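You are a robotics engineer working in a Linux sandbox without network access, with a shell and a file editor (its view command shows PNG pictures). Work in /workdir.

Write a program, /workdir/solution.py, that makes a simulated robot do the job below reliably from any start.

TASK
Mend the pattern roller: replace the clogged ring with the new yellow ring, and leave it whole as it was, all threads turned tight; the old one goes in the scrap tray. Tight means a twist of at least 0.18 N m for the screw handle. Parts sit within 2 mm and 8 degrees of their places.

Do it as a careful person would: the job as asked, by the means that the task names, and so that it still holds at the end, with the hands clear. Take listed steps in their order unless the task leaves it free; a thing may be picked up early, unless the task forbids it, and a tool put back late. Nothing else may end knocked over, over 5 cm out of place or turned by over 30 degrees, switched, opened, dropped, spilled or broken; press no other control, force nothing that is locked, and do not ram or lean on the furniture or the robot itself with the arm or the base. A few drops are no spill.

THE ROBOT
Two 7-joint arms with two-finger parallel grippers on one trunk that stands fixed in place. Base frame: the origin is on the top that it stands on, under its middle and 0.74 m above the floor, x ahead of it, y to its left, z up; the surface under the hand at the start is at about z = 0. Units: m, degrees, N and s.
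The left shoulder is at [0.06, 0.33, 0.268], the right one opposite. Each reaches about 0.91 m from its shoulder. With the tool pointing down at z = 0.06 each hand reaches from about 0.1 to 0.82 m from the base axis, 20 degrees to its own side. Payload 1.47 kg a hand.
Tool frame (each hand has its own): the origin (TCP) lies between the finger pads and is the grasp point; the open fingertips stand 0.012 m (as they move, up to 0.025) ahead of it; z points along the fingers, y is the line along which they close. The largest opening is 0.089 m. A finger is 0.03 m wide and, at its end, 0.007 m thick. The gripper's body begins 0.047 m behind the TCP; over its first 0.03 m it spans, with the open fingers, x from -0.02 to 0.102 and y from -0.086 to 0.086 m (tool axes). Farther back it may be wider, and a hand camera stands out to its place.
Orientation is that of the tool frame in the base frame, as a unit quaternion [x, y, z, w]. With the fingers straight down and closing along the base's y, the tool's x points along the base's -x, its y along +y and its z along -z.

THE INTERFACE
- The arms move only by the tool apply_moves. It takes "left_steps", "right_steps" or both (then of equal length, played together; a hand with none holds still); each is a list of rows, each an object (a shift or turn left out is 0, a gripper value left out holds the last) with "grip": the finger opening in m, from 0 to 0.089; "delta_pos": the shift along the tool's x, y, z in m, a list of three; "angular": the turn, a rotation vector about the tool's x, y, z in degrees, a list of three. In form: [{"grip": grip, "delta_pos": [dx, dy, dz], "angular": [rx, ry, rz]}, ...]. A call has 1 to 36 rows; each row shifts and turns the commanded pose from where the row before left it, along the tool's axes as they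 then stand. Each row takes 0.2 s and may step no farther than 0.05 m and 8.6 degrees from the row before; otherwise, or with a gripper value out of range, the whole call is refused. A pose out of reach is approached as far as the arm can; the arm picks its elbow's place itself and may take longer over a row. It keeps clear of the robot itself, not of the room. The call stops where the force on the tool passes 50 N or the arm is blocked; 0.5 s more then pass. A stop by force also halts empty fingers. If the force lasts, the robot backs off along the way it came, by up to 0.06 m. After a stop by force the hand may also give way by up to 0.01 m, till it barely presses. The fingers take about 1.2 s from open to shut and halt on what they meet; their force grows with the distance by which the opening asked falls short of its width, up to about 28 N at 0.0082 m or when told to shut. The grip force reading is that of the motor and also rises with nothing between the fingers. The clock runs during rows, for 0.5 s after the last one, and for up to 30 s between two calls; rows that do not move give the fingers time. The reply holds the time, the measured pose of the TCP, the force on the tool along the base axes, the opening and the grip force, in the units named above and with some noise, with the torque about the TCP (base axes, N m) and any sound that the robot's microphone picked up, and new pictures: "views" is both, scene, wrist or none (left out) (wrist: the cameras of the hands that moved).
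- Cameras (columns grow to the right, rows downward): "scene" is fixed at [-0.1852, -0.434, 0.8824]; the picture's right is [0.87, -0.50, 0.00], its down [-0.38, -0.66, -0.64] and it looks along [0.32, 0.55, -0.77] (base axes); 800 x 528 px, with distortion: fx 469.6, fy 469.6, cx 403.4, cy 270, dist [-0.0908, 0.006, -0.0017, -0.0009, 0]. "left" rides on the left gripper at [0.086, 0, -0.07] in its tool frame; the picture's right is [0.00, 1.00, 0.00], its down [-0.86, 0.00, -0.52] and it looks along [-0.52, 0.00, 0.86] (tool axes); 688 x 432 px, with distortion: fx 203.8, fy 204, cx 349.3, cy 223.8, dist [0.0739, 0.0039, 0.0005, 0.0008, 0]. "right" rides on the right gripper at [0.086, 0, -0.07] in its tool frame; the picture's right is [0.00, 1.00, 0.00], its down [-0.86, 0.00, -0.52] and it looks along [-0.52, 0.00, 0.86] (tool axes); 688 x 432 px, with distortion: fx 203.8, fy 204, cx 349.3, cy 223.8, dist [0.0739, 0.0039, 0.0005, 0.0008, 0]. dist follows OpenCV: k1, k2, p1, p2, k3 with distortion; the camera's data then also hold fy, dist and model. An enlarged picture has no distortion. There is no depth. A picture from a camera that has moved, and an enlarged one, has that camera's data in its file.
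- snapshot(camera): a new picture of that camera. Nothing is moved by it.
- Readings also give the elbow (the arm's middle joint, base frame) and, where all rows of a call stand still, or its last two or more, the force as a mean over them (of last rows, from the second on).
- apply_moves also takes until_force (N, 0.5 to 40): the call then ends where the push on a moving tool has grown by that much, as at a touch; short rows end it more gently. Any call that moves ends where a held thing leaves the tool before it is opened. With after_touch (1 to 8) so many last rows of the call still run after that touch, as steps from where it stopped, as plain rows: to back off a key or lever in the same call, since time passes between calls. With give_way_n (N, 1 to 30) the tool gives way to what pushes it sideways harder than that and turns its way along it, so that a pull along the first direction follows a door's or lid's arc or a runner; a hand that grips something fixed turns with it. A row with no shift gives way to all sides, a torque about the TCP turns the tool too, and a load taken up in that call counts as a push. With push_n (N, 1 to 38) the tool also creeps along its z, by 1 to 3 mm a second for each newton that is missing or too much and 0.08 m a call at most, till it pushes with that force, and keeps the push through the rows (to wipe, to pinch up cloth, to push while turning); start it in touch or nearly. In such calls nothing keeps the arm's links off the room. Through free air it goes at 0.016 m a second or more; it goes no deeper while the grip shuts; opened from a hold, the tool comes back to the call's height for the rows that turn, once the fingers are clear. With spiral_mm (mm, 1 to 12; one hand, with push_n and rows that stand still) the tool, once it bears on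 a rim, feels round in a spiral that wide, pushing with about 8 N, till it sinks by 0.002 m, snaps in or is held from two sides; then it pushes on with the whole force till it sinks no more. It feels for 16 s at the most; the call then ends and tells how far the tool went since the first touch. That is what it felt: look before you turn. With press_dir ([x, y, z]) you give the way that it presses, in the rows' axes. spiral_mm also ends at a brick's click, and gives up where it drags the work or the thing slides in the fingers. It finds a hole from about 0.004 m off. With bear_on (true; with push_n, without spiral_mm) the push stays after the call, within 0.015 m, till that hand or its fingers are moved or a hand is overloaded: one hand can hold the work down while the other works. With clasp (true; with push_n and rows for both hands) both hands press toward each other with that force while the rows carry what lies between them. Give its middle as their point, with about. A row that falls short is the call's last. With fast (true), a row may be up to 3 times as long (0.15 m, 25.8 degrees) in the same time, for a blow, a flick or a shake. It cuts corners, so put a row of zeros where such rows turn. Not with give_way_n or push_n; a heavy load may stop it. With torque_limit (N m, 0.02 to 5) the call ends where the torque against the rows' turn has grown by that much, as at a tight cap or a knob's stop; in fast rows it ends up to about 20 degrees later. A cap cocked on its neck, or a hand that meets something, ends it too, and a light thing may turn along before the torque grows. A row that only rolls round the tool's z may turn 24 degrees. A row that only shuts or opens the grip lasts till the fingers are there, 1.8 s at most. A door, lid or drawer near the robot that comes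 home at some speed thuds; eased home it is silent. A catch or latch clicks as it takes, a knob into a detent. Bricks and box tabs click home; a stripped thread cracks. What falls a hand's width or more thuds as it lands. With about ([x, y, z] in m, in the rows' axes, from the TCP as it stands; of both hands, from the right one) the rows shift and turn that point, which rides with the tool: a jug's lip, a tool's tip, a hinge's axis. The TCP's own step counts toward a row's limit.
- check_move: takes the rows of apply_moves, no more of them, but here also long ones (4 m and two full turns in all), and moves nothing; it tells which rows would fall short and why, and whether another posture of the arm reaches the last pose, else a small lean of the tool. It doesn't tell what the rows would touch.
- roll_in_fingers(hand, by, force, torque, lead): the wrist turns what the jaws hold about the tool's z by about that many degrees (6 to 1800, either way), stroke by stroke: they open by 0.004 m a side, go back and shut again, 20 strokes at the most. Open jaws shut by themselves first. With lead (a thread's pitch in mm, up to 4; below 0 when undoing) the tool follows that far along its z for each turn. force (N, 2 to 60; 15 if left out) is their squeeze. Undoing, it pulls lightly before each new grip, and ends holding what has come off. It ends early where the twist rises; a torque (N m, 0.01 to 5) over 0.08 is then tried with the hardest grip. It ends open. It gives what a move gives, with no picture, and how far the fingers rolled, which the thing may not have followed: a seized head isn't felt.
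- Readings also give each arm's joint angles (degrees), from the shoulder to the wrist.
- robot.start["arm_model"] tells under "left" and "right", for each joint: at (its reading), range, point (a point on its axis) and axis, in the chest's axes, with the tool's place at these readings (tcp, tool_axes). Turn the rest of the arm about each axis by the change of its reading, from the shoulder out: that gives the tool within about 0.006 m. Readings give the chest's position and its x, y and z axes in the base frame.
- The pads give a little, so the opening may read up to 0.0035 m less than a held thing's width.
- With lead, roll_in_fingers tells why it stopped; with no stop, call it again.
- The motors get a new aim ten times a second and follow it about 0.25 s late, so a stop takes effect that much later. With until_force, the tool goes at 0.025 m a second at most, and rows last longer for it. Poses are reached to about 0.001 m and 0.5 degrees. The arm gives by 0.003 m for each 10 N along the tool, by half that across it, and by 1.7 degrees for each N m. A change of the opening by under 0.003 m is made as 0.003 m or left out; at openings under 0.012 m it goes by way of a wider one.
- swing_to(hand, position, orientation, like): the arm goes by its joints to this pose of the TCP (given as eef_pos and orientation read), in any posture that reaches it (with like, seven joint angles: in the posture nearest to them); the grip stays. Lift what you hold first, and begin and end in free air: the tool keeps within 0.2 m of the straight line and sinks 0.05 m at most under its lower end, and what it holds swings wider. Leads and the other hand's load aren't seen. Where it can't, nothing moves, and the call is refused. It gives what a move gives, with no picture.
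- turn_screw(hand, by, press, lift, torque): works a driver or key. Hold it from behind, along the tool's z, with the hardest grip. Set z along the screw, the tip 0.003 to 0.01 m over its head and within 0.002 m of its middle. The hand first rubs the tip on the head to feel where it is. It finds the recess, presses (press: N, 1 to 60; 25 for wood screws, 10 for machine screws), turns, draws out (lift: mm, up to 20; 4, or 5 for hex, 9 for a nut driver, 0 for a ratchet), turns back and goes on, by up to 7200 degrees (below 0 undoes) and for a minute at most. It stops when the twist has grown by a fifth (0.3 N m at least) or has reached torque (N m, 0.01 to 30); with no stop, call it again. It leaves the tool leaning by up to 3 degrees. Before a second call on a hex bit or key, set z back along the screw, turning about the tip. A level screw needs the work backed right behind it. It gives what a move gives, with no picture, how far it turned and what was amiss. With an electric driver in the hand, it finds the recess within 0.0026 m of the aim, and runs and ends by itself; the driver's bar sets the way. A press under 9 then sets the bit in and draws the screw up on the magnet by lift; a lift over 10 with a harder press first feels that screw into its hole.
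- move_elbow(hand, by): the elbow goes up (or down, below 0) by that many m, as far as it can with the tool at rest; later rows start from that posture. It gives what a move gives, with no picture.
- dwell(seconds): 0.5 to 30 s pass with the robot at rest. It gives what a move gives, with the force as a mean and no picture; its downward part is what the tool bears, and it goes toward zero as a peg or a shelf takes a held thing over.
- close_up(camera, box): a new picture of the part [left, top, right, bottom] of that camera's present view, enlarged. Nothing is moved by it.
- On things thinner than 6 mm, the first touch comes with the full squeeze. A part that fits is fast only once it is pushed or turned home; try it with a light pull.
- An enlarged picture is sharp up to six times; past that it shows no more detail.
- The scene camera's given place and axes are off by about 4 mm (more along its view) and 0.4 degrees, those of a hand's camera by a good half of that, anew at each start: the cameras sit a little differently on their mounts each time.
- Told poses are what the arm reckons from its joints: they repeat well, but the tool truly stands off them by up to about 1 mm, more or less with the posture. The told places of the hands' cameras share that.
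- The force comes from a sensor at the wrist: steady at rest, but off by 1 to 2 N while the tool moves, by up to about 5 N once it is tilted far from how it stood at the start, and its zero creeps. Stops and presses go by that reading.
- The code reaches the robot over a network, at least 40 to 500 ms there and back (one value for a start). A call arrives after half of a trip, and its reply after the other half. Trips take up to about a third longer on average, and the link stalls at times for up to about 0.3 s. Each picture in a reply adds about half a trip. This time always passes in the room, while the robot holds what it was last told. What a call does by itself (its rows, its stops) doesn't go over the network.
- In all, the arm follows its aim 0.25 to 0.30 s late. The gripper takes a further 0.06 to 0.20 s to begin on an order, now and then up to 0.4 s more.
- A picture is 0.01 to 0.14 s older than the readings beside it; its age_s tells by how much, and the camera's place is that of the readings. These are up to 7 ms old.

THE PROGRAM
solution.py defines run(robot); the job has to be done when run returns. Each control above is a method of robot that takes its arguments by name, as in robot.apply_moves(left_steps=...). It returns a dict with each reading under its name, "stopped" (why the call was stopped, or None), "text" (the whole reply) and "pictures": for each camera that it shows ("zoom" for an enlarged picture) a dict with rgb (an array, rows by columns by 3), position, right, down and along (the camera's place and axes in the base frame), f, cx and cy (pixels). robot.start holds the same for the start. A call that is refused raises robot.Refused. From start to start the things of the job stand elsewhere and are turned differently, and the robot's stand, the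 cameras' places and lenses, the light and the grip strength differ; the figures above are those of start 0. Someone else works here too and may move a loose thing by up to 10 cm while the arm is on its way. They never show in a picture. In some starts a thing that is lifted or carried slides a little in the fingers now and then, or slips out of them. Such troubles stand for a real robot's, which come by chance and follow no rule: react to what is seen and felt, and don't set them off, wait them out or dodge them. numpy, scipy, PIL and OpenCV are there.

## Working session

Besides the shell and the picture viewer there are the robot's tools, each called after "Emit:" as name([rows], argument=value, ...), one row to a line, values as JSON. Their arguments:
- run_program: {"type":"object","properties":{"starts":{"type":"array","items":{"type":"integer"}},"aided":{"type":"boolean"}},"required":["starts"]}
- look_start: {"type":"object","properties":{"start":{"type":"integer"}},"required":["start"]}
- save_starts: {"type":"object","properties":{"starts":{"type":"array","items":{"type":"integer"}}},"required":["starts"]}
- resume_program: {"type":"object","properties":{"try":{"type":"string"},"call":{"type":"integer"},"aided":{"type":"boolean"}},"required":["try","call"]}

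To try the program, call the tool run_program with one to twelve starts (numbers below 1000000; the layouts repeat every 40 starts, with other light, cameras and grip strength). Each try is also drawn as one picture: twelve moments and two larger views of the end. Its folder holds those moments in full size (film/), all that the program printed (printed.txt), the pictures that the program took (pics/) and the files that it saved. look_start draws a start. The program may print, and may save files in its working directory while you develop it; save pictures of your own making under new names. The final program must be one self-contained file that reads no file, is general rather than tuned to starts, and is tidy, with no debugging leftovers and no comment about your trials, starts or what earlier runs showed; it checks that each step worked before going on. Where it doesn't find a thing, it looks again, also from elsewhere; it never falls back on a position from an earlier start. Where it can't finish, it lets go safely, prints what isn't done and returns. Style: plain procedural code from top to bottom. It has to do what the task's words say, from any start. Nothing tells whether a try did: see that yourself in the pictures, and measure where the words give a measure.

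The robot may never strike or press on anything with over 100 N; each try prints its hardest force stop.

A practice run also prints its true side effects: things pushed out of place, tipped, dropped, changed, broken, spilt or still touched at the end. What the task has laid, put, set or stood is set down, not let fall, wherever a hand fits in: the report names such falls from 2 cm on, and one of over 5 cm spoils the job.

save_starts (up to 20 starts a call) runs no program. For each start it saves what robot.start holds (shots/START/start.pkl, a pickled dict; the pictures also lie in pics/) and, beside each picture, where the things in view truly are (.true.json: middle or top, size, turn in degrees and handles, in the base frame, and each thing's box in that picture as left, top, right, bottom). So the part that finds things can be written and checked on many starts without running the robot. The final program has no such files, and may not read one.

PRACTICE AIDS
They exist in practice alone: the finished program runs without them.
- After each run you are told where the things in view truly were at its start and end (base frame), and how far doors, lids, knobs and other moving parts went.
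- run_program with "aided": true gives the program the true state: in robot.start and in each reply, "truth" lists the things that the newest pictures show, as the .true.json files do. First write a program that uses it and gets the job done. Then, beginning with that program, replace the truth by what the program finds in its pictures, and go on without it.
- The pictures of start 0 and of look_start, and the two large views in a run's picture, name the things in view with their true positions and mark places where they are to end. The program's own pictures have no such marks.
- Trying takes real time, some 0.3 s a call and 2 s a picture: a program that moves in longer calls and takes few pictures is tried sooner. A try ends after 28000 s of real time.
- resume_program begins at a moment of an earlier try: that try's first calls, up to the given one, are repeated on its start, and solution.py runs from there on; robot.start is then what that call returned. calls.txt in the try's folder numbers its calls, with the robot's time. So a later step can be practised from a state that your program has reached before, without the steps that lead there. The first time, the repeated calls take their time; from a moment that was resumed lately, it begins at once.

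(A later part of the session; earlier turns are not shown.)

```bash
cd /workdir; cat src/e_job.py
```

```text
# ---------------------------------------------------------------- looking

def corrected(job, picture):
    """A hand camera's picture, with the camera at its measured place."""
    view = dict(picture, table=job['tint'].get(job['hand']))
    view['position'] = picture['position'] + tool(job)[1] @ job['mount'][job['hand']]
    return view


def glance(job):
    move(job, [here(job)], rest=1)
    return corrected(job, job['robot'].snapshot(camera=job['hand'])['pictures'][job['hand']])


def close_look(job, point, half):
    """An enlarged picture of what lies within half of a point."""
    move(job, [here(job)], rest=1)
    position, axes = tool(job)
    lens, (start_position, start_axes) = job['robot'].start['pictures'][job['hand']], job['first'][job['hand']]
    then = start_position + start_axes @ axes.T @ (point - position)
    (u, v), (rows, columns) = project(lens, then), lens['rgb'].shape[:2]
    high = np.clip(half * lens['f'] / ((then - lens['position']) @ lens['along']), rows / 12, rows / 2)
    wide = high * columns / rows
    u, v = np.clip(u, wide, columns - wide), np.clip(v, high, rows - high)
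    box = [int(round(edge)) for edge in (u - wide, v - high, u + wide, v + high)]
    view = corrected(job, job['robot'].close_up(camera=job['hand'], box=box)['pictures']['zoom'])
    keep(job, view, point)  #DBG
    return view


def overviews(job):
    """Pictures of the table from above: first from a row of places, then also from a second row."""
    views = []
    for x, tilt, sides in ((0.165, 0, (-0.12, -0.04, 0.04, 0.12)), (0.235, 20, (0.21, 0.08, -0.05, -0.18))):
        for y in sides:
            way = route(job, np.array([x, y * job['side'], 0.33, 180 * job['side'], tilt]))
            if way is not None:
                follow(job, way)
                views.append(glance(job))
        if len(views) > 1:
            job['tint'][job['hand']] = table_tint(views)
            for view in views:
                view['table'] = job['tint'][job['hand']]
            yield views


def find_parts(job, views, names):
    """Enters where these parts are: where they were, else anywhere, else fallen over. One not seen is left out."""
    before = {name: job['loose'].pop(name, None) for name in names}
    allowed = (room_gap(job, GRID + 0.012 * UP, ['tray']) > 0) & (abs(GRID[..., 1]) < 0.4)
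    from_tray = box_gap(GRID, (*job['tray'], 0.06, 0.05, 0.02))
    for stayed, fallen in ((True, False), (False, False), (False, True)):
        for name in names:
            if name in job['loose'] or (stayed and before[name] is None) or (fallen and name != 'handle'):
                continue
            near = np.linalg.norm((GRID - before[name])[..., :2], axis=-1) < 0.015 if stayed else True
            where = allowed & near & (from_tray > 0.012 if name == 'red ring' else True)
            score, ground = peak(agreed([likeness(view, name, fallen) for view in views]) * where)
            if score > 0.5:
                job['loose'][name] = ground + 0.004 * UP * (box_gap(ground, (*job['tray'], 0.06, 0.05, 0.02)) < 0)
                allowed &= np.linalg.norm(GRID - ground, axis=-1) > 0.028
            if not stayed or score > 0.5: dbg(job, 'find', name, fallen, round(score, 2), ground[:2], name=name)  #DBG


def survey(job):
    """Finds the roller, the tray, the yellow ring, the leaflets and the bare table."""
    for views in overviews(job):
        job['leaflets'], job['axis'], job['tray'] = find_leaflets(views), find_roller(views), find_tray(views)
        bare = agreed([plan(view, paint(view, 'table'), 0.0) for view in views]) > 0.6
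        job['bare'] = ndimage.distance_transform_edt(~ndimage.binary_opening(~bare, iterations=2)) * CELL
        if job['axis'] is not None and job['tray'] is not None:
            find_parts(job, views, ['yellow ring'])
            if job['loose']:
                return
    raise Trouble('the roller, the yellow ring and the tray were not all found')


def off_spindle(job):
    """The parts that should lie about."""
    return [name for name in PARTS if name not in job['stack'] and (job['held'] is None or name != job['held'][0])]


def look_over(job):
    """Finds the tray and the loose parts anew. Gives the pictures."""
    views = []
    for views in overviews(job):
        tray = find_tray(views)
        job['tray'] = tray or job['tray']
        find_parts(job, views, off_spindle(job))
        if tray and len(job['loose']) == len(off_spindle(job)):
            break
    return views


def calibrate(job):
    """Looks at the handle from several sides, which gives its axis and yaw and the camera's true place."""
    foot, yaw, reach, swing_by = job['axis'] + PARTS['handle']['seat'] * UP, 0.0, 0.016, 45
    equations, values, yaws = [], [], []
    for view_yaw, ahead, aside in ((165, 0, 0), (130, -0.07, 0.045), (85, 0.025, 0), (40, -0.07, -0.045), (-10, 0, 0)):
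        view_yaw *= job['side']
        place = foot + ahead * bearing(view_yaw) + aside * bearing(view_yaw + 90 * job['side'])
        way = route(job, np.array([*place[:2], 0.255, view_yaw, 0]))
        if way is None:
            dbg(job, 'cal unreachable', view_yaw)  #DBG
            continue
        follow(job, way)
        view = close_look(job, foot + 0.025 * UP, 0.05)
        _, seen, axes = fit(view, 'roller', foot, turned(UP, yaw), np.eye(3)[:2] * reach, UP, swing_by)
        score, seen, axes = fit(view, 'roller', seen, axes, np.eye(3) * [0.006, 0.006, 0.009], UP, 6)
        log(job, 'cal', round(score, 2), seen * 1000)  #DBG
        if score < CLEAR:
            continue
        foot, yaw = np.array([*seen[:2], foot[2]]), np.degrees(np.arctan2(axes[1, 0], axes[0, 0]))
        reach, swing_by = 0.012, 6
        ray = seen + 0.02 * UP - view['position']
        across = np.eye(3) - 0.85 * np.outer(ray, ray) / (ray @ ray)
        equations.append(across @ np.column_stack([np.eye(3)[:, :2], -tool(job)[1]]))
        values.append(across @ (seen - foot[2] * UP))
        yaws.append(yaw)
    if len(yaws) < 3:
        raise Trouble('the handle could not be made out')
    solution = np.linalg.lstsq(np.vstack(equations), np.hstack(values), rcond=None)[0]
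    dbg(job, 'calibrated', solution * 1000, 'res', abs(np.vstack(equations) @ solution - np.hstack(values)).max() * 1000, np.ptp(yaws))  #DBG
    job['axis'] = np.array([*solution[:2], 0])
    job['mount'][job['hand']] = job['mount'][job['hand']] + solution[2:]
    job['yaw']['handle'] = float(np.median(yaws))


def frame_of(name, ground, yaw, posture):
    """The foot and axes of a part that rests on this point."""
    part, (roll, lean) = PARTS[name], posture
    foot = ground + np.sin(np.radians(lean)) * (part['radius'] * UP - part['height'] / 2 * bearing(yaw))
    return foot, turned(bearing(yaw + 90), lean) @ turned(UP, yaw + roll)


def measure(job, name, ground, reach, postures=(UPRIGHT,)):
    """The place, yaw and posture of a part that should rest within reach of ground, or None."""
    part = PARTS[name]
    view = close_look(job, ground + part['height'] * 0.6 * UP, part['height'] / 2 + 0.022 + reach)
    fits = []
    for roll, lean in postures:
        swing_by = 180 if lean else 45 * (name == 'handle')
        score, foot, axes = fit(view, part['form'], *frame_of(name, ground, 0, (roll, lean)), np.eye(3)[:2] * reach, UP, swing_by)
        x, y, _ = axes[:, 2] if lean else axes[:, 0]
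        yaw = np.degrees(np.arctan2(y, x))
        fits.append((score, foot - frame_of(name, np.zeros(3), yaw, (roll, lean))[0], yaw, (roll, lean)))
    best = max(fits, key=lambda one: one[0])
    log(job, 'measure', name, np.array([one[0] for one in fits]), best[1] * 1000, round(best[2]), name=name)  #DBG
    return best[1:] if best[0] >= CLEAR else None


def examine_handle(job):
    """Looks from above whether the loose handle stands or has fallen over, and how; gives False if it is not made out."""
    name = 'handle'
    ground = job['loose'][name]
    for aside in (0, -0.07, 0.07):
        way = route(job, np.array([0.165, np.clip(ground[1], -0.1, 0.1) + aside, 0.3, 180 * job['side'], 0]))
        if way is not None:
            follow(job, way)
            found = measure(job, name, ground, 0.02, [UPRIGHT] + FALLEN)
            if found is not None:
                job['loose'][name], job['yaw'][name], job['posture'][name] = found
                if found[2] != UPRIGHT: dbg(job, 'FALLEN', name, found[0], found[1], found[2], name=name)  #DBG
                return True
    return False


def on_spindle(job, name):
    """Whether the part is seen at its place on the spindle, from just above it."""
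    slack = THREAD_LENGTH / 2 * (name == 'handle')
    found = measure(job, name, seat_of(job, name) - slack * UP, 0.003 + slack)
    if found is not None and name == 'handle':
        job['yaw'][name] = found[1]
    elif found is not None:
        job['axis'][:2] += (found[0] - job['axis'])[:2] / 4
    return found is not None


def look_at_spindle(job, name):
    """Whether the part is seen at its place on the spindle from any of three sides."""
    hover = np.array([*job['axis'][:2], hover_for(name), 0, 0])
    for yaw in (150, 90, 30):
        go_to_spindle(job, lambda yaw: hover + [0, 0, 0, yaw, 0], yaws_near(job, yaw * job['side']), hover[2])
        if on_spindle(job, name):
            return True
    return False


def measure_load(job):
    """Enters where the held part now sits in the fingers; gives how far it leans, in degrees."""
    move(job, [here(job)], rest=2)
    name, offset = job['held']
    part, (position, axes) = PARTS[name], tool(job)
    foot, upright = position + axes @ offset, turned(UP, here(job)[3])
    squeezed = upright * [1, min(1, float(reading(job, 'width')) / part['width']), 1] @ turned(UP, job['posture'][name][0])
    view = close_look(job, foot + part['height'] * 0.7 * UP, 0.042)
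    shifts = [0.012 * upright[:, 0], 0.0015 * upright[:, 1], 0.012 * UP]
    score, seen, part_axes = fit(view, part['form'], foot, squeezed, shifts, upright[:, 1], 18)
    lean = np.degrees(np.arcsin(part_axes[:, 2] @ upright[:, 0]))
    log(job, 'load', name, round(score, 2), (seen - foot) @ upright * 1000, round(lean, 1), 'ac 0 al 0', 'nominal', foot * 1000, 'yaw', here(job)[3], name=name)  #DBG
    if score < CLEAR:
        return 90.0
    # The picture is sure across the line of sight and unsure along it; a part slides down far sooner than sideways.
    sight = (foot + part['height'] * UP - view['position']) @ upright
    sureness = (np.eye(3) - 0.96 * np.outer(sight, sight) / (sight @ sight)) / 0.0005 ** 2
    slide = np.linalg.solve(sureness + np.diag(np.array([0.0007, 0.0001, 0.005]) ** -2), sureness @ ((seen - foot) @ upright))
    if np.linalg.norm(slide) > 0.003: dbg(job, 'SLID', name, round(score, 2), slide * 1000, round(lean, 1), 'nominal', foot * 1000, name=name)  #DBG
    job['held'] = name, offset + axes.T @ upright @ slide
    return abs(lean)


# ---------------------------------------------------------------- handling the parts

def seat_of(job, name):
    """Where a part's foot comes to rest on the spindle; the handle's before it is screwed down."""
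    return job['axis'] + (PARTS[name]['seat'] + THREAD_LENGTH * (name == 'handle')) * UP


def opening_for(name):
    return PARTS[name]['width'] + 0.016


def lean_for(posture, turn, tilt):
    """The further tilt that sets upright a part gripped at this tilt and turned so against the hand; None if none does."""
    lean = posture[1] * round(np.cos(np.radians(turn)))
    return lean if posture == UPRIGHT or (lean and abs(tilt + lean) < 100) else None


def close_on(job, name, foot, turn=0):
    """Shuts the fingers on the part at foot."""
    width, fallen = set_jaws(job, 0.0), job['posture'][name] != UPRIGHT
    tilt = min(TILTS, key=lambda tilt: abs(tilt - here(job)[4]))
    if not -0.0065 < width - PARTS[name]['width'] < (0.036 if fallen else 0.0025):
        set_jaws(job, max(opening_for(name), min(width + 0.008, 0.088)))
        raise Trouble('the fingers did not close on the ' + name)
    position, axes = tool(job)
    job['held'], job['tilt'], job['turn'] = (name, axes.T @ (foot - position)), tilt, turn
    job['lean'] = lean_for(job['posture'][name], turn, tilt)
    if job['lean']:
        job['posture'][name] = FALLEN[width > 0.0255]


def release_opening(job):
    return max(opening_for(job['held'][0]), float(reading(job, 'width')) + 0.014)


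def let_go(job, rise):
    """Opens the fingers and lifts them off the part."""
    set_jaws(job, release_opening(job))
    job['held'] = None
    move(job, [raised(here(job), rise)], step=0.02)


def touch_down(job, low, force):
    """Goes down to this pose or to a touch; gives how far above the pose the hand then is."""
    if move(job, [low], step=0.005, rest=1, until_force=force):
        check_hold(job)
    return here(job)[2] - low[2]


def load_pose(job, foot, yaw):
    """The pose that brings the held part's foot to this place, with the part upright."""
    tilt = job['tilt'] + job['lean']
    return np.array([*(foot - attitude(yaw, tilt) @ job['held'][1]), yaw, tilt])


def resting_pose(job, ground, yaw):
    """The pose that brings the held part to rest on this point, the way it stood or lay before."""
    name, offset = job['held']
    foot, _ = frame_of(name, ground, yaw + job['turn'], job['posture'][name])
    return np.array([*(foot - attitude(yaw, job['tilt']) @ offset), yaw, job['tilt']])


def yaws_near(job, yaw, every=15):
    """The yaws within the wrist's range, nearest first."""
    yaws = [y for y in yaw + np.arange(-360, 361, every) if -60 <= y * job['side'] <= 225]
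    return sorted(yaws, key=lambda y: abs(y - yaw))


def spindle_yaws(job, tilt):
    """The yaws for work at the spindle; those that keep the wrist on the arm's own side come first."""
    return yaws_near(job, (150 if tilt == 0 else 110 if tilt > 0 else -45) * job['side'])


def hover_for(name):
    """A height of the TCP at which the fingers clear the spindle with this part on it."""
    return 0.255 if name == 'handle' else 0.222


def go_to_spindle(job, pose_at, yaws, hover):
    """Goes to hover over the spindle, at the first yaw at which the hand can go down to pose_at(yaw)."""
    for yaw in yaws:
        low = pose_at(yaw)
        top = raised(low, hover - low[2])
        if clearance(job, between(top, [low], 0.02, 1), 0.064, ['roller']) > 0.008:
            way = route(job, top, [low])
            if way is not None:
                follow(job, way)
                return
    raise Trouble('the hand cannot get to the spindle')


def pull_off(job, name):
    """Draws the top ring or spacer off the spindle."""
    tilt = DEEP_TILT if PARTS[name]['seat'] < 0.1 else 0
    set_jaws(job, opening_for(name))
    go_to_spindle(job, lambda yaw: grasp_pose(name, seat_of(job, name), yaw, tilt), spindle_yaws(job, tilt), hover_for(name))
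    on_spindle(job, name)
    low = grasp_pose(name, seat_of(job, name), here(job)[3], tilt)
    settle(job, raised(low, hover_for(name) - low[2]))
< truncated lines 312-431 >
...e == 'yellow ring' or job['posture'][name] != UPRIGHT else 0
    ranked = []
    for tilt, yaw in itertools.product(TILTS, yaws_near(job, job['yaw'].get(name, 135 * job['side']), 90 if name == 'handle' else 15)):
        grasp = loose_grasp(job, name, yaw, tilt)
        gap = clearance(job, [raised(grasp['pose'], z) for z in (0, 0.025, 0.05, 0.1)], grasp['opening'], ignore)
        if gap > 0.002:
            room = min(gap, 0.005 if name in job['yaw'] else 0.01)
            ranked.append(((grasp['lean'] is None, tilt != best_tilt, TILTS.index(tilt), -room), grasp))
        elif job['posture'][name] != UPRIGHT: log(job, '  tight', grasp['pose'][3:], round(gap, 3))  #DBG
    for _, grasp in sorted(ranked, key=lambda entry: entry[0]):
        way = route(job, raised(grasp['pose'], 0.06), way_back(job, grasp['pose']))
        if way is not None:
            return dict(grasp, way=way)
        if job['posture'][name] != UPRIGHT: log(job, '  no way', grasp['pose'][3:])  #DBG
    return None


def pick_up(job, name):
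    """Takes a loose part from the table; gives False if this hand cannot get at it."""
    set_jaws(job, opening_for(name))
    for _ in range(3):
        grasp = plan_grasp(job, name)
        if grasp is None:
            return False
        if grasp['pose'][4] != (DEEP_TILT if name == 'yellow ring' else 0) or grasp['lean'] != 0: dbg(job, 'odd grasp', name, grasp['pose'], grasp['lean'])  #DBG
        follow(job, grasp['way'])
        found = measure(job, name, job['loose'][name], 0.012, [job['posture'][name]])
        if found is None:
            raise Trouble('the ' + name + ' is no longer where it was')
        yaw, tilt = grasp['pose'][3:]
        twist = (found[1] - yaw + 45) % 90 - 45 if name == 'handle' else 0.0
        job['loose'][name], job['yaw'][name] = found[0], yaw + twist if found[2] == UPRIGHT else found[1]
        if abs(twist) < 8:
            break
    grasp = loose_grasp(job, name, yaw + twist, tilt)
    if grasp['opening'] > opening_for(name):
        set_jaws(job, grasp['opening'])
    settle(job, raised(grasp['pose'], 0.045))
    if touch_down(job, grasp['pose'], 5) > 0.002:
        raise Trouble('the fingers did not get round the ' + name)
    close_on(job, name, grasp['foot'], grasp['turn'])
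    del job['loose'][name]
    move(job, [raised(grasp['pose'], 0.04)], step=0.015, rest=3)
    check_hold(job)
    return True


def hand_over(job, name):
    """The other hand moves a part that the working hand cannot get at to a free spot."""
    use_hand(job, 'left' if job['worker'] == 'right' else 'right')
    if not pick_up(job, name):
        raise Trouble('neither hand can get at the ' + name)
    set_aside(job)
    use_hand(job, job['worker'])
    if job['posture'][name] != UPRIGHT:
        examine_handle(job)


def lowest_over_spindle(job, yaw, shift=0):
    """The pose that puts the held part a little below its seat, or as low as the palm may come over the tip."""
    seated = load_pose(job, seat_of(job, job['held'][0]) + shift, yaw)
    fingers = attitude(*seated[3:])[:, 2]
    room = (job['axis'] + SPINDLE_TOP * UP - seated[:3]) @ fingers + PALM - 0.004
    return raised(seated, max(-0.004, room / min(fingers[2], -0.1)))


def feel_onto_spindle(job):
    """Lowers the held part over the spindle; where it meets the tip, it is lifted and tried a little aside."""
    name = job['held'][0]
    if job['lean'] is None:
        raise Trouble('the ' + name + ' has to be laid where it can be taken better')
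    hover = load_pose(job, (SPINDLE_TOP + 0.018) * UP, 0)[2]
    go_to_spindle(job, lambda yaw: lowest_over_spindle(job, yaw), spindle_yaws(job, job['tilt'] + job['lean']), hover)
    if measure_load(job) > 7:
        raise Trouble('the ' + name + ' sits askew in the fingers')
    yaw = here(job)[3]
    hops = [(0, 0)] + [(0.0018, d) for d in (0, 180, 60, 240, 120, 300)] + [(0.0036, d) for d in (0, 180, 90, 270, 45, 225, 135, 315)]
    for distance, direction in hops:
        low = lowest_over_spindle(job, yaw, distance * bearing(yaw + direction))
        settle(job, raised(low, hover - low[2]))
        above = touch_down(job, low, 4)
        log(job, 'threaded', name, round(above * 1000, 1), rest_load(job)[0], name=name)  #DBG
        if above < (0.007 if name == 'handle' else 0.018):
            return
        dbg(job, 'MISSED', name, round(above * 1000, 1), name=name)  #DBG
        move(job, [raised(here(job), hover - here(job)[2])], step=0.008, until_force=12)
        check_hold(job)
        if name == 'handle':
            measure_load(job)
    raise Trouble('the ' + name + ' does not go onto the spindle')


def thread_on(job):
    """Puts the held part on the spindle and sees that it is there; if it will not go, it is put down for a new grasp."""
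    name = job['held'][0]
    try:
        feel_onto_spindle(job)
    except Trouble:
        if job['held'] is not None:
            set_aside(job)
        raise
    job['stack'].add(name)
    job['posture'][name] = UPRIGHT
    let_go(job, hover_for(name) - here(job)[2])
    if job['lean']:
        use_hand(job, job['hand'])
    if (job['lean'] or not on_spindle(job, name)) and not look_at_spindle(job, name):
        job['stack'].remove(name)
        raise Trouble('the ' + name + ' is not seen on the spindle')


# ---------------------------------------------------------------- the screw handle

def roll(job, by, rise=0.0, turn=22.0, **options):
    """Turns the upright hand about the spindle, counter-clockwise from above."""
    start = here(job) * [1, 1, 1, 1, 0]
    return move(job, [start, start + [0, 0, rise, by, 0]], turn=turn, **options)


def new_grip(job, by):
    """Lets go of the handle, turns the hand by a multiple of a quarter turn, and grips again."""
    set_jaws(job, opening_for('handle'))
    roll(job, by, rest=1)
    if abs(set_jaws(job, 0.0) - PARTS['handle']['width']) > 0.003:
        raise Trouble('the fingers did not close on the flats of the handle')


def grip_handle(job, foot, sense):
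    """Grips the handle on the spindle where the wrist has the widest sweep in this sense; gives that sweep."""
    set_jaws(job, opening_for('handle'))
    for span in (180, 90):
        middle = job['yaw']['handle'] + span / 2
        for yaw in yaws_near(job, middle + 90 * round((90 * job['side'] - middle) / 90), 90):
            low, end = (grasp_pose('handle', foot, yaw + sign * span / 2, 0) for sign in (-sense, sense))
            if clearance(job, between(low, [end], 1, 10), 0.04, ['roller']) < 0.008:
                continue
            way = route(job, raised(low, 0.06), [low, end, raised(end, 0.04)])
            if way is None:
                continue
            follow(job, way)
            settle(job, raised(low, 0.05))
            if touch_down(job, low, 6) > 0.002:
                raise Trouble('the fingers did not get round the handle')
            new_grip(job, 0)
            return span
    raise Trouble('the hand cannot turn the handle')


def unscrew(job):
    """Turns the handle till it is free, and lifts it off."""
    span = grip_handle(job, job['axis'] + PARTS['handle']['seat'] * UP, 1)
    free_height = here(job)[2] + THREAD_LENGTH
    roll(job, 10, turn=2)
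    roll(job, span - 10, PITCH * span / 360)
    for _ in range(round(7 * 360 / span)):
        new_grip(job, -span)
        roll(job, span, min(PITCH * span / 360, free_height - here(job)[2]))
    set_jaws(job, opening_for('handle'))
    empty = rest_load(job)[0][2]
    resync(job)
    close_on(job, 'handle', seat_of(job, 'handle'))
    move(job, [raised(here(job), 0.009)], step=0.003, until_force=8)
    weight = empty - rest_load(job)[0][2]
    dbg(job, 'handle weighs', weight, span, name='handle')  #DBG
    if weight > 1.4:
        touch_down(job, raised(here(job), -0.009), 6)
        let_go(job, 0.06)
        raise Trouble('the handle is still on its thread')
    job['stack'].remove('handle')
    move(job, [raised(here(job), 0.015)], step=0.005, until_force=8)
    check_hold(job)


def screw_tight(job):
    """Turns the handle down its thread, slowly near the end, and then by small steps till it is tight."""
    span = grip_handle(job, seat_of(job, 'handle'), -1)
    seated_height, last_yaw = here(job)[2] - THREAD_LENGTH, here(job)[3] - span
    free_twist, twists, small_steps = rest_load(job)[1][2], [0.0] * 3, 0
    for _ in range(150):
        if here(job)[3] < last_yaw + 3:
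            new_grip(job, span)
        yaw = here(job)[3]
        if small_steps:
            roll(job, -3)
            twists = twists[1:] + [rest_load(job)[1][2] - free_twist]
            small_steps = small_steps - 1 if np.median(twists) < 0.08 else 8
            log(job, '  tighten', job['screwed'], twists[-1], float(reading(job, 'width')), name='handle')  #DBG
        else:
            drop = min(PITCH * (yaw - last_yaw) / 360, here(job)[2] - seated_height)
            far_to_go = job['screwed'] + span < 5.6 * 360
            small_steps = 8 * bool(roll(job, last_yaw - yaw, -drop, 22 if far_to_go else 3, torque_limit=0.1))
        job['screwed'] += yaw - here(job)[3]
        if np.median(twists) > TIGHT or job['screwed'] > 10 * 360:
            break
    set_jaws(job, opening_for('handle'))
    move(job, [raised(here(job), 0.07)], step=0.02)
    dbg(job, 'tight', np.array(twists), job['screwed'], name='handle')  #DBG
    if np.median(twists) <= TIGHT:
        raise Trouble('the handle does not get tight')
    if job['screwed'] < 4.5 * 360:
        raise Trouble('the handle binds before it is home')


# ---------------------------------------------------------------- the job

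def place_of(job, name):
    if job['held'] is not None and job['held'][0] == name:
        return 'hand'
    if name in job['stack']:
        return 'spindle'
    if name not in job['loose']:
        return None
    return 'tray' if job['loose'][name][2] else 'table'


def recover(job, name, afresh):
    """After a step went wrong: gets the hand clear, if asked in a fresh posture, and finds out where everything is."""
    resync(job)
    if job['held'] is None:
        set_jaws(job, max(opening_for(name), min(float(reading(job, 'width')), 0.088)))
    move(job, [raised(here(job), 0.05)], step=0.01, until_force=12)
    if job['held'] is None and job['hand'] != job['worker']:
        use_hand(job, job['worker'])
    elif afresh:
        use_hand(job, job['hand'])
    look_over(job)
    covered = any(PARTS[other]['seat'] >= PARTS[name]['seat'] for other in job['stack'] if other != name)
    if place_of(job, name) == 'hand' or (name in job['loose'] and (name != 'handle' or examine_handle(job))) or covered:
        return
    job['stack'].add(name)
    if look_at_spindle(job, name):
        job['loose'].pop(name, None)
        job['posture'][name] = UPRIGHT
    else:
        job['stack'].remove(name)


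def take(job, name):
    """Gets a part into the working hand, from the spindle or from where it lies."""
    if name == 'handle' and name in job['stack']:
        unscrew(job)
    elif name in job['stack']:
        pull_off(job, name)
    elif name not in job['loose']:
        raise Trouble('the ' + name + ' is not to be seen')
    elif not pick_up(job, name):
        hand_over(job, name)
        if not pick_up(job, name):
            raise Trouble('the ' + name + ' is out of reach')


def bring(job, name, goal):
    """Takes a part to the table, the tray or the spindle; the handle is screwed tight there."""
    for attempt in range(8):
        try:
            if attempt:
                recover(job, name, attempt % 3 == 0)
            if place_of(job, name) not in (goal, 'hand'):
                take(job, name)
            if place_of(job, name) == 'hand':
                {'table': set_aside, 'tray': scrap, 'spindle': thread_on}[goal](job)
            if (name, goal) == ('handle', 'spindle'):
                screw_tight(job)
            return
        except (Trouble, job['robot'].Refused) as trouble:
            print('Looking again:', trouble)
            dbg(job, '   at', job['read']['clock'], here(job), job['read']['stopped'], name=name)  #DBG
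    raise Trouble('the ' + name + ' could not be brought to the ' + goal)


def check_result(job):
    """Looks from above whether the rings show in their order and the clogged one lies in the tray."""
    views = look_over(job)
    if place_of(job, 'clogged ring') != 'tray':
        bring(job, 'clogged ring', 'tray')
        views = look_over(job)
    at_axis = np.linalg.norm(GRID - job['axis'], axis=-1) < 0.004
    for name in ('yellow ring', 'blue ring', 'red ring'):
        part = PARTS[name]
        shown = max(facing_side(view, part['colour'], part['seat'] + 0.007, 0.023)[at_axis].max() for view in views)
        log(job, 'shows', name, shown)  #DBG
        if shown < 0.5:
            raise Trouble('the ' + name + ' does not show at its place in the roller')


def give_up(job):
    """Puts down what the hand holds, opens it and takes it up and away from the work."""
    resync(job)
    if job['held'] is not None:
        try:
            set_aside(job)
        except (Trouble, job['robot'].Refused):
            move(job, [raised(here(job), 0.02 - here(job)[2])], step=0.005, until_force=3)
    set_jaws(job, min(float(reading(job, 'width')) + 0.016, 0.088))
    move(job, [raised(here(job), max(0.0, 0.33 - here(job)[2]))], until_force=15)


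def run(robot):
    job = dict(robot=robot, read=dict(robot.start), aim={}, pose={}, first={}, mount={}, tint={}, parked=set(),
               held=None, axis=None, tray=None, leaflets=[], loose={}, yaw={}, screwed=0.0,
               posture=dict.fromkeys(PARTS, UPRIGHT), stack=set(PARTS) - {'yellow ring'})
    job['yellow grasp'] = None
    for job['hand'], job['side'] in SIDES.items():
        job['pose'][job['hand']] = np.array([0, 0, 0, 180.0 * job['side'], 0])
        job['mount'][job['hand']] = np.zeros(3)
        job['first'][job['hand']] = tool(job)
        resync(job)
    above = ['handle', 'red ring', 'upper spacer', 'blue ring', 'lower spacer']
    steps = [(name, 'table') for name in above] + [('clogged ring', 'tray')]
    steps += [(name, 'spindle') for name in ['yellow ring'] + above[::-1]]
    try:
        use_hand(job, 'right')
        survey(job)
        job['worker'] = 'right' if job['axis'][1] > 0 else 'left'
        if job['worker'] != job['hand']:
            use_hand(job, job['worker'])
            look_over(job)
        calibrate(job)
        job['yellow grasp'] = plan_grasp(job, 'yellow ring')
        log(job, 'yellow grasp', job['yellow grasp'] and job['yellow grasp']['pose'])  #DBG
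        while steps:
            bring(job, *steps[0])
            steps.pop(0)
        check_result(job)
        print('The roller is mended: the yellow ring is in, the handle is tight, the clogged ring is in the tray.')
    except (Trouble, robot.Refused) as trouble:
        print('Stopped:', trouble)
        for name, goal in steps:
            print('Not done:', name, 'to the', goal)
        give_up(job)
```

```bash
cd /workdir; sed -n 300,440p src/e_job.py; cat src/z_dbg.py src/x_fall.py src/x_drop.py; cat t_fall.py
```

```text
                return
    raise Trouble('the hand cannot get to the spindle')


def pull_off(job, name):
    """Draws the top ring or spacer off the spindle."""
    tilt = DEEP_TILT if PARTS[name]['seat'] < 0.1 else 0
    set_jaws(job, opening_for(name))
    go_to_spindle(job, lambda yaw: grasp_pose(name, seat_of(job, name), yaw, tilt), spindle_yaws(job, tilt), hover_for(name))
    on_spindle(job, name)
    low = grasp_pose(name, seat_of(job, name), here(job)[3], tilt)
    settle(job, raised(low, hover_for(name) - low[2]))
    if touch_down(job, low, 8) > 0.002:
        raise Trouble('the fingers did not get round the ' + name)
    close_on(job, name, seat_of(job, name))
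    job['stack'].remove(name)
    move(job, [raised(low, SPINDLE_TOP + 0.02 - PARTS[name]['seat'])], step=0.008, until_force=12)
    check_hold(job)


def way_back(job, low):
    """Down to a pose at the table and back over the work: a test that the arm is not led into a dead end."""
    middle = job['axis'][:2] if job['hand'] == job['worker'] else (0.2, 0.0)
    return [low, raised(low, 0.26 - low[2]), np.array([*middle, 0.26, 150 * job['side'], 0])]


def places_for(job):
    """Spots of bare table for the held part, the near and roomy ones first, each with a pose that stands it there."""
    name = job['held'][0]
    spots, bare = GRID[::4, ::4].reshape(-1, 3), job['bare'][::4, ::4].ravel()
    reach, from_other_arm = (np.linalg.norm(spots[:, :2] - [0.06, y * SIDES[job['worker']]], axis=1) for y in (-0.33, 0.33))
    room = np.minimum(room_gap(job, spots + 0.005 * UP), bare)
    if 'yellow ring' in job['loose'] and job['yellow grasp'] is not None:
        balls = hand_balls(opening_for('yellow ring') + 0.01)
        hand = placed(balls, [job['yellow grasp']['pose']])[0]
        room = np.minimum(room, (post_gap(hand - spots[:, None], np.zeros(3), 0, bulk(job, name)[1]) - balls[:, 3]).min(1))
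        room = np.minimum(room, np.linalg.norm(spots - job['loose']['yellow ring'], axis=1) - 0.04)
    room -= bulk(job, name)[0]
    cost = (abs(np.linalg.norm(spots - job['axis'], axis=1) - 0.12) - 7 * np.minimum(room, 0.032) + 3 * np.maximum(0.3 - reach, 0)
            + 2 * np.maximum(0.15 - spots[:, 0], 0) + 6 * np.maximum(0.17 - from_other_arm, 0))
    good = (room > 0.008) & (reach > 0.235) & (reach < 0.57) & (spots[:, 0] > 0.04) & (abs(spots[:, 1]) < 0.38)
    yaws = yaws_near(job, 150 * job['side'], 30)
    if job['posture'][name] != UPRIGHT:
        # Laid down with its top toward the working arm, the handle can be taken and set upright.
        yaws.sort(key=lambda yaw: -bearing(yaw + job['turn']) @ bearing(-60 * SIDES[job['worker']]))
    for index in np.argsort(cost):
        if not good[index]:
            continue
        lows = [resting_pose(job, spots[index], yaw) for yaw in yaws]
        lows = [low for low in lows if clearance(job, [raised(low, z) for z in (0, 0.03, 0.07)], release_opening(job)) > 0.008]
        for low in lows[:2]:
            yield spots[index], low
        good &= np.linalg.norm(spots - spots[index], axis=1) > (0.03 if lows else 0.01)


def set_down(job, ground):
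    """Lowers the held part onto what lies at the height of ground, and lets go."""
    name = job['held'][0]
    if job['posture'][name] == UPRIGHT:
        measure_load(job)
    low = resting_pose(job, ground, here(job)[3])
    move(job, [raised(low, 0.03)], step=0.02)
    check_hold(job)
    above = touch_down(job, raised(low, -0.012), 3) - 0.012
    log(job, 'set down', name, round(above * 1000, 1), name=name)  #DBG
    if above > 0.008:
        raise Trouble('something is in the way of the ' + name)
    job['loose'][name], job['yaw'][name] = ground, here(job)[3] + job['turn']
    let_go(job, 0.06)


def set_aside(job):
    """Stands the held part on a free spot of the table."""
    for spot, low in itertools.islice(places_for(job), 30):
        way = route(job, raised(low, 0.07), way_back(job, low))
        if way is not None:
            follow(job, way)
            set_down(job, spot)
            return
    raise Trouble('there is no free spot for the ' + job['held'][0])


def tray_below(job):
    """Whether the tray's floor shows red on either side of the held ring, between the fingers."""
    view, (position, axes) = glance(job), tool(job)
    floor = GRID[box_gap(GRID, (*job['tray'], 0.05, 0.04, 1)) < 0] + 0.012 * UP
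    sights = (floor - view['position']) / np.linalg.norm(floor - view['position'], axis=1, keepdims=True)
    ring = position + axes @ job['held'][1] + 0.012 * UP - view['position']
    seen = (np.linalg.norm(np.cross(sights, ring), axis=1) > 0.029) & (abs((floor - position) @ axes[:, 1]) < 0.025)
    log(job, 'tray red', seen.sum(), sample(paint(view, 'red'), project(view, floor))[seen].mean() if seen.any() else None)  #DBG
    return seen.sum() < 20 or sample(paint(view, 'red'), project(view, floor[seen])).mean() > 0.4


def scrap(job):
    """Sets the held ring down in the tray."""
    x, y, tray_yaw = job['tray']
    for shift in (0, 0.012, 0.02):
        spot = np.array([x, y, 0.004]) + shift * bearing(45 * job['side'])
        for yaw in yaws_near(job, 165 * job['side']):
            low = resting_pose(job, spot, yaw)
            if clearance(job, [low, raised(low, 0.06)], 0.064, ['tray']) < 0.008:
                continue
            way = route(job, raised(low, 0.07), [low])
            if way is None:
                continue
            follow(job, way)
            if not tray_below(job):
                raise Trouble('the tray is no longer where it was')
            set_down(job, spot)
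            return
    raise Trouble('the tray is out of reach')


def loose_grasp(job, name, yaw, tilt):
    """A grasp of a loose part: the hand's pose and opening, the part's foot, and its turn and lean against the hand."""
    ground, posture = job['loose'][name], job['posture'][name]
    turn = 0 if posture == UPRIGHT else 90 * round((job['yaw'][name] - yaw) / 90)
    grasp = dict(foot=frame_of(name, ground, yaw + turn, posture)[0], turn=turn, lean=lean_for(posture, turn, tilt))
    if grasp['lean'] is None:
        # Good only for moving the fallen handle: end to end, or across the shaft from the collar's side.
        middle = ground + 0.008 * bearing(yaw) * np.cos(np.radians(turn))
        return dict(grasp, pose=grasp_pose('blue ring', middle, yaw, tilt), opening=0.07 if turn % 180 else 0.048)
    position = grasp_pose(name, np.zeros(3), yaw, tilt + grasp['lean'])[:3]
    position = grasp['foot'] + turned(bearing(yaw + 90), grasp['lean']) @ position
    lowest = ground[2] + 0.0018 + np.abs(attitude(yaw, tilt)[2]) @ [0.015, 0, fingertip(PARTS[name]['width'])]
    return dict(grasp, pose=np.array([*position[:2], max(position[2], lowest), yaw, tilt]), opening=opening_for(name))


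def plan_grasp(job, name):
    """The best grasp of a loose part that this hand can reach, with the way to just above it; or None."""
    ignore = [name] + ['tray'] * bool(job['loose'][name][2])
    best_tilt = DEEP_TILT if name == 'yellow ring' or job['posture'][name] != UPRIGHT else 0
    ranked = []
    for tilt, yaw in itertools.product(TILTS, yaws_near(job, job['yaw'].get(name, 135 * job['side']), 90 if name == 'handle' else 15)):
        grasp = loose_grasp(job, name, yaw, tilt)
        gap = clearance(job, [raised(grasp['pose'], z) for z in (0, 0.025, 0.05, 0.1)], grasp['opening'], ignore)
        if gap > 0.002:
            room = min(gap, 0.005 if name in job['yaw'] else 0.01)
            ranked.append(((grasp['lean'] is None, tilt != best_tilt, TILTS.index(tilt), -room), grasp))
        elif job['posture'][name] != UPRIGHT: log(job, '  tight', grasp['pose'][3:], round(gap, 3))  #DBG
    for _, grasp in sorted(ranked, key=lambda entry: entry[0]):

np.set_printoptions(precision=3, suppress=True, linewidth=200)
TRUTH = {}
def note(reply):
    for t in reply.get('truth') or []:
        if 'centre' in t:
            key = t['name']
            if key == 'spacer':
                TRUTH.setdefault('spacers', {})[round(reply.get('clock', 0) or 0, 3), tuple(t['centre'])] = t
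            TRUTH[key] = t
    if reply.get('truth'):
        TRUTH['now'] = reply['truth']
def text_of(job, args, name):
    out = ' '.join(str(round(a, 3)) if isinstance(a, (float, np.floating)) else str(a) for a in args)
    if name and 'now' in TRUTH:
        key = 'spacer' if 'spacer' in name else 'screw handle' if name == 'handle' else name
        out += ' | ' + ' '.join(f"{t['centre']} y{t['yaw']} t{t['tilt']}" for t in TRUTH['now'] if t['name'] == key and not (key == 'spacer' and abs(t['centre'][2] - 0.084) < 0.002))
    return out
def log(job, *args, name=None):
    with open('log.txt', 'a') as f:
        f.write(f"{job['read']['clock']:.0f}s #{job['robot'].count} " + text_of(job, args, name) + '\n')
def dbg(job, *args, name=None):
    log(job, *args, name=name)
    if args[0] not in QUIET:
        print(text_of(job, args, name))
QUIET = ('in', '  tighten', 'find', 'calibrated', 'handle weighs')
def keep(job, view, point):
    import pickle
    with open('views.pkl', 'ab') as f:
        pickle.dump(dict(view={k: v for k, v in view.items() if k != 'rgb'}, png=cv2.imencode('.png', view['rgb'])[1], point=point, tool=tool(job), held=job['held'],
                         truth=TRUTH.get('now'), stack=set(job['stack']), clock=job['read']['clock'], pose=here(job), width=float(reading(job, 'width'))), f)
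class Spy:
    def __init__(self, robot):
        self.robot, self.start, self.Refused, self.count = robot, robot.start, robot.Refused, 0
    def __getattr__(self, control):
        def go(**kw):
            reply = getattr(self.robot, control)(**kw)
            self.count += 1
            note(reply)
            return reply
        return go
real_run = run
def run(robot):
    real_run(Spy(robot))

_bring = bring
class Done(Exception): pass
def bring(job, name, goal):
    """Dev: drop the handle again and again and fetch it back."""
    global screw_tight, unscrew, print
    rng = np.random.default_rng(int(abs(job['axis'][0]) * 1e7) + SEED)
    take(job, 'handle')
    screw_tight = lambda job: None
    def unscrew(job):
        grip_handle(job, seat_of(job, 'handle'), 1); resync(job)
        close_on(job, 'handle', seat_of(job, 'handle')); job['stack'].remove('handle')
        move(job, [raised(here(job), 0.024)], step=0.005, until_force=8)
    job['stack'] |= {'yellow ring'}; job['stack'] -= {'clogged ring'}
    job['loose']['clogged ring'] = job['loose'].pop('yellow ring'); PARTS['clogged ring']['colour'] = 'yellow'
    for i in range(COUNT):
        spots = list(itertools.islice(places_for(job), 12))
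        spot = spots[rng.integers(len(spots))][0]
        d = (spot - job['axis']); d = d / np.linalg.norm(d) * rng.choice([rng.uniform(0.006, 0.05), rng.uniform(0.03, 0.1)])
        way = route(job, np.array([*(job['axis'] + d)[:2], 0.24, 150 * job['side'], 0]))
        if way: follow(job, way)
        set_jaws(job, 0.06); move(job, [raised(here(job), 0.05)], rest=10); job['held'] = None
        glance(job); dbg(job, 'DROP', name='handle')
        t = job['read']['clock']
        try: _bring(job, 'handle', 'spindle')
        except Trouble: dbg(job, 'FAILED', name='handle'); raise Done
        dbg(job, 'BACK', round(job['read']['clock'] - t), name='handle')
        take(job, 'handle')
    raise Done
QUIET += ('   at', 'FALLEN', 'odd grasp', 'MISSED', 'SLID')
_print = print
def print(*a):
    with open('log.txt', 'a') as f: _print('>', *a, file=f)
_run = run
def run(robot):
    try: _run(robot)
    except Done: pass

DROP_NAMES = NAMES
_follow, _dropped, _rng = follow, set(), None
def follow(job, way):
    global _rng
    if job['held'] is not None and job['held'][0] in DROP_NAMES and job['axis'] is not None:
        if _rng is None: _rng = np.random.default_rng(int(abs(job['axis'][0]) * 1e7))
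        name = job['held'][0]
        to_spindle = np.linalg.norm(way[-1][:2] - job['axis'][:2]) < 0.02
        if (name, to_spindle) not in _dropped and (to_spindle or name == 'clogged ring'):
            _dropped.add((name, to_spindle))
            pose = way[-1] if to_spindle else here(job)
            _follow(job, way) if to_spindle else None
            move(job, [pose + [*(_rng.uniform(0.004, 0.014) * bearing(_rng.uniform(0, 360)))[:2], 0.005, 0, 0]])
            set_jaws(job, 0.075); set_jaws(job, 0.0)
            move(job, [here(job)], rest=12)
            glance(job); dbg(job, 'DROP', name, name=name)
            check_hold(job)
    _follow(job, way)
import sys,glob,re
for f in sorted(glob.glob(sys.argv[1]+'/log.txt')):
    out=f.split('/')[1][4:]+':'
    for l in open(f):
        if l.startswith('> Looking again:'):
            if 'not to be seen' not in l or out[-1]!=')': out+=' <'+re.sub(r'the handle|the |handle','',l[17:].strip()).strip()[:26]+'>'
        elif l.startswith('>'):
            if 'Stopped' in l: out+=' '+l.strip()
        elif ' DROP' in l: out+='\n   ('+l.split('|')[1].strip()+')'
        elif 'odd grasp' in l: m=re.search(r'\[(.*?)\] (\S+)',l); v=m[1].split(); out+=f' g{float(v[3]):.0f}/{float(v[4]):.0f}/{m[2]}'
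        elif 'MISSED' in l: out+=' m'
        elif ' BACK' in l: out+=' BACK '+l.split()[3]
        elif ' FAILED' in l: out+=' FAILED '+l.split('|')[1].strip()
    print(out)
```

```bash
cd /workdir; ls runs | tail -8; python t_fall.py 'runs/027_*'
```

```text
026_start32
026_start5
027_start10
027_start16
027_start20
027_start29
027_start3
027_start5
start10:
   ([0.18, 0.036, 0.016] y-46.0 t94) g117/40/None <has to be laid where it ca> g2/0/95 <arm did not get through (N> <it found no way there; not> <sits askew in fingers> g30/0/-95 BACK 295
   ([0.08, 0.09, 0.195] y-59.0 t0) BACK 52
   ([0.159, 0.102, 0.027] y50.0 t0) BACK 78
   ([0.24, 0.032, 0.015] y-163.0 t97) g106/0/97 <it found no way there; not> <arm did not get through (N> <it found no way there; not> BACK 106
   ([0.108, 0.099, 0.221] y-160.0 t9) <neither hand can get at> <is not to be seen> <neither hand can get at> <neither hand can get at> <neither hand can get at> <neither hand can get at> FAILED [0.064, 0.067, 0.22] y-160.0 t9
start16:
   ([0.218, 0.098, 0.027] y60.0 t0) m BACK 107
   ([0.198, 0.131, 0.027] y78.0 t0) <neither hand can get at> <neither hand can get at> <neither hand can get at> <neither hand can get at> <neither hand can get at> <neither hand can get at> <neither hand can get at> FAILED [0.198, 0.131, 0.027] y78.0 t0
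start20:
   ([0.296, -0.121, 0.015] y-151.0 t97) g120/0/-97 BACK 109
   ([0.223, -0.042, 0.015] y-91.0 t97) g90/0/-97 BACK 108
   ([0.177, -0.147, 0.019] y-156.0 t97) g24/0/-97 BACK 109
   ([0.327, 0.175, 0.015] y-83.0 t97) g187/0/-97 BACK 104
   ([0.345, 0.35, 0.015] y163.0 t97) g73/40/-97 BACK 109
start29:
   ([0.132, 0.105, 0.019] y-110.0 t107) g69/-20/97 <is no longer where it was> g70/-20/97 <is no longer where it was> g70/-20/97 <is no longer where it was> g69/-20/97 <is no longer where it was> g70/-20/97 <is no longer where it was> g69/-20/97 <is no longer where it was> g70/-20/97 <is no longer where it was> FAILED [0.132, 0.105, 0.019] y-110.0 t107
start3:
   ([0.123, 0.267, 0.027] y-179.0 t0) <neither hand can get at> <neither hand can get at> <neither hand can get at> <neither hand can get at> <neither hand can get at> <neither hand can get at> <neither hand can get at> FAILED [0.124, 0.267, 0.027] y-179.0 t0
start5:
   ([0.172, -0.124, 0.015] y-153.0 t97) g27/0/-97 m m BACK 145
   ([0.117, -0.07, 0.015] y64.0 t97) g-116/60/None <has to be laid where it ca> g-1/0/97 BACK 187
   ([0.219, -0.309, 0.016] y-101.0 t95) g-100/60/None <has to be laid where it ca> g-0/0/95 <arm did not get through (N> <it found no way there; not> <there is no free spot for> <there is no free spot for> <it found no way there; not> <there is no free spot for> FAILED [0.07, -0.138, 0.216] y159.0 t1
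```

```bash
cd /workdir; tail -42 runs/027_start5/log.txt | cut -c1-220; ls runs/027_start5
```

```text
744s #395   no way [-99.75   0.  ]
744s #398   no way [-99.75 -20.  ]
744s #401   no way [-99.75  20.  ]
744s #402 odd grasp handle [  0.221  -0.3     0.027 -99.75   60.   ] None
758s #405 measure handle [0.375] [ 221.244 -309.17     0.   ] -11 | [0.219, -0.309, 0.016] y-101.0 t95
782s #417 set down handle -0.3 | [0.192, -0.139, 0.017] y-91.0 t91
> Looking again: the handle has to be laid where it can be taken better
786s #419    at 785.7 [  0.192  -0.129   0.088 -90.03   59.982] None | [0.193, -0.139, 0.016] y-91.0 t94
810s #437 find handle False 0.84 [ 0.192 -0.136] | [0.193, -0.139, 0.016] y-91.0 t94
810s #437 find clogged ring False 1.0 [ 0.148 -0.032] | [0.07, -0.14, 0.098] y88.0 t0
815s #441 measure handle [0.21  0.354 0.464] [ 193.43  -138.731    0.   ] 0 | [0.193, -0.139, 0.016] y-91.0 t94
815s #441 FALLEN handle [ 0.193 -0.139  0.   ] -0.3 (45, 95) | [0.193, -0.139, 0.016] y-91.0 t94
824s #442   tight [-180.3    0. ] -0.011
824s #442   tight [-0.3 40. ] -0.066
824s #442   tight [-180.3   40. ] -0.007
824s #442   tight [-180.3  -20. ] -0.029
824s #442   tight [-0.3 20. ] -0.023
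824s #442   tight [-0.3 60. ] -0.056
824s #442   tight [-180.3   60. ] -0.065
824s #443 odd grasp handle [ 0.197 -0.139  0.028 -0.3    0.   ] 95
834s #446 measure handle [0.399] [ 193.625 -138.541    0.   ] -2 | [0.193, -0.139, 0.016] y-91.0 t94
858s #458 load handle 0.27 [  6.874   1.43  -14.073] 6.3 ac 0 al 0 nominal [  71.139 -137.978  191.631] yaw -110.0 | [0.072, -0.138, 0.218] y172.0 t0
> Looking again: the arm did not get through (None)
866s #463    at 866.2 [  0.144  -0.145   0.311 -40.751  56.477] None | [0.15, -0.15, 0.3] y-122.0 t39
> Looking again: it found no way there; nothing moved
878s #465    at 878.0 [   0.2     0.66    0.42 -100.      0.  ] None | [0.201, 0.664, 0.407] y169.0 t95
902s #482 find clogged ring False 1.0 [ 0.148 -0.032] | [0.07, -0.14, 0.098] y88.0 t0
912s #487 load handle 0.28 [  7.582   1.69  -13.957] 4.5 ac 0 al 0 nominal [  69.32  -138.26   190.509] yaw -110.0 | [0.07, -0.139, 0.217] y159.0 t0
> Looking again: there is no free spot for the handle
912s #577    at 912.2 [   0.076   -0.128    0.222 -110.      95.   ] None | [0.07, -0.139, 0.217] y160.0 t0
966s #594 find clogged ring False 1.0 [ 0.148 -0.032] | [0.07, -0.14, 0.098] y88.0 t0
975s #599 load handle 0.25 [ 11.438   1.495 -10.603] -3.8 ac 0 al 0 nominal [  71.117 -140.279  192.296] yaw -110.0 | [0.072, -0.14, 0.219] y159.0 t1
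> Looking again: there is no free spot for the handle
975s #689    at 975.4 [   0.076   -0.128    0.222 -110.      95.   ] None | [0.072, -0.14, 0.219] y159.0 t1
> Looking again: it found no way there; nothing moved
1019s #692    at 1019.4 [   0.2     0.66    0.42 -100.      0.  ] None | [0.201, 0.664, 0.406] y170.0 t94
1043s #709 find clogged ring False 1.0 [ 0.148 -0.032] | [0.07, -0.14, 0.098] y88.0 t0
1053s #714 load handle 0.27 [  7.914   1.82  -15.373] 6.3 ac 0 al 0 nominal [  69.3   -138.123  189.26 ] yaw -110.0 | [0.07, -0.138, 0.216] y159.0 t1
> Looking again: there is no free spot for the handle
1053s #804    at 1053.3 [   0.076   -0.128    0.222 -110.      95.   ] None | [0.07, -0.138, 0.216] y159.0 t1
1053s #804 FAILED | [0.07, -0.138, 0.216] y159.0 t1
> FAILED | [0.07, -0.138, 0.216] y159.0 t1
calls.txt
film
film.png
log.txt
pics
printed.txt
solution.py
views.pkl
```

```bash
cd /workdir; grep -n -B3 -A12 "found no way" runs/027_start10/log.txt | cut -c1-200 | head -90
```

```text
50-364s #203 load handle 0.27 [ 0.741  0.195 -1.558] -0.8 ac 0 al 0 nominal [ 80.791  90.564 191.486] yaw 110.0 | [0.082, 0.09, 0.219] y-56.0 t0
51-> Looking again: the arm did not get through (None)
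52-368s #205    at 367.6 [ 0.097  0.079  0.28  93.157 85.353] None | [0.096, 0.09, 0.274] y-72.0 t9
53:> Looking again: it found no way there; nothing moved
54-380s #208    at 380.2 [  0.2   -0.66   0.42 100.     0.  ] None | [0.199, -0.664, 0.404] y-83.0 t88
55-401s #225 find clogged ring False 1.0 [ 0.182 -0.016] | [0.08, 0.09, 0.098] y-88.0 t0
56-410s #230 load handle 0.24 [17.279  0.325 -7.478] -9.8 ac 0 al 0 nominal [ 79.552  89.824 191.632] yaw 110.0 | [0.079, 0.093, 0.219] y-70.0 t7
57-427s #273 set down handle 6.5 | [0.215, 0.16, 0.019] y29.0 t88
58-> Looking again: the handle sits askew in the fingers
59-430s #275    at 430.4 [  0.211   0.158   0.095 210.128   0.111] None | [0.216, 0.157, 0.016] y-76.0 t94
60-450s #293 find handle False 0.77 [0.204 0.152] | [0.216, 0.157, 0.016] y-76.0 t94
61-450s #293 find clogged ring False 1.0 [ 0.182 -0.016] | [0.08, 0.09, 0.098] y-88.0 t0
62-455s #297 measure handle [0.266 0.426 0.507] [217.148 158.401   0.   ] -150 | [0.216, 0.157, 0.016] y-76.0 t94
63-455s #297 FALLEN handle [0.217 0.158 0.   ] -150.3 (45, 95) | [0.216, 0.157, 0.016] y-76.0 t94
64-462s #298   tight [29.7 40. ] -0.067
65-462s #298   tight [119.7  40. ] -0.024
--
124-797s #495 measure handle [0.531] [240.541  31.301   0.   ] 106 | [0.24, 0.032, 0.015] y-163.0 t97
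125-818s #507 load handle 0.53 [2.342 0.78  1.706] -2.0 ac 0 al 0 nominal [ 79.891  88.999 191.02 ] yaw 110.0 | [0.079, 0.09, 0.219] y-160.0 t2
126-828s #513 threaded handle 5.7 [-0.14  0.28 -0.59] | [0.079, 0.09, 0.195] y-160.0 t0
127:> Looking again: it found no way there; nothing moved
128-838s #517    at 837.5 [  0.2   -0.66   0.42 100.     0.  ] None | [0.08, 0.09, 0.195] y-160.0 t0
129-> Looking again: the arm did not get through (None)
130-845s #523    at 844.6 [  0.158  -0.041   0.275 180.109   5.273] None | [0.08, 0.09, 0.195] y-160.0 t0
131:> Looking again: it found no way there; nothing moved
132-850s #526    at 849.5 [  0.2   -0.66   0.42 100.     0.  ] None | [0.08, 0.09, 0.195] y-160.0 t0
133-862s #540 find clogged ring False 1.0 [ 0.182 -0.014] | [0.079, 0.09, 0.098] y-92.0 t0
134-866s #544 measure handle [0.453] [ 81.696  88.617 164.5  ] 21 | [0.08, 0.09, 0.195] y-160.0 t0
135-866s #544 BACK 106 | [0.08, 0.09, 0.195] y-160.0 t0
136-> BACK 106 | [0.08, 0.09, 0.195] y-160.0 t0
137-896s #566 DROP | [0.108, 0.099, 0.221] y-160.0 t9
138-> DROP | [0.108, 0.099, 0.221] y-160.0 t9
139-> Looking again: the handle is not to be seen
140-896s #566    at 896.1 [  0.111   0.102   0.29  150.      0.   ] None | [0.108, 0.099, 0.221] y-160.0 t9
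141-915s #584 find clogged ring False 1.0 [ 0.182 -0.016] | [0.092, 0.095, 0.125] y-91.0 t9
142-915s #584 find handle False 0.37 [0.1   0.054] | [0.108, 0.099, 0.221] y-160.0 t9
143-915s #584 find handle True 0.38 [0.116 0.07 ] | [0.108, 0.099, 0.221] y-160.0 t9
```

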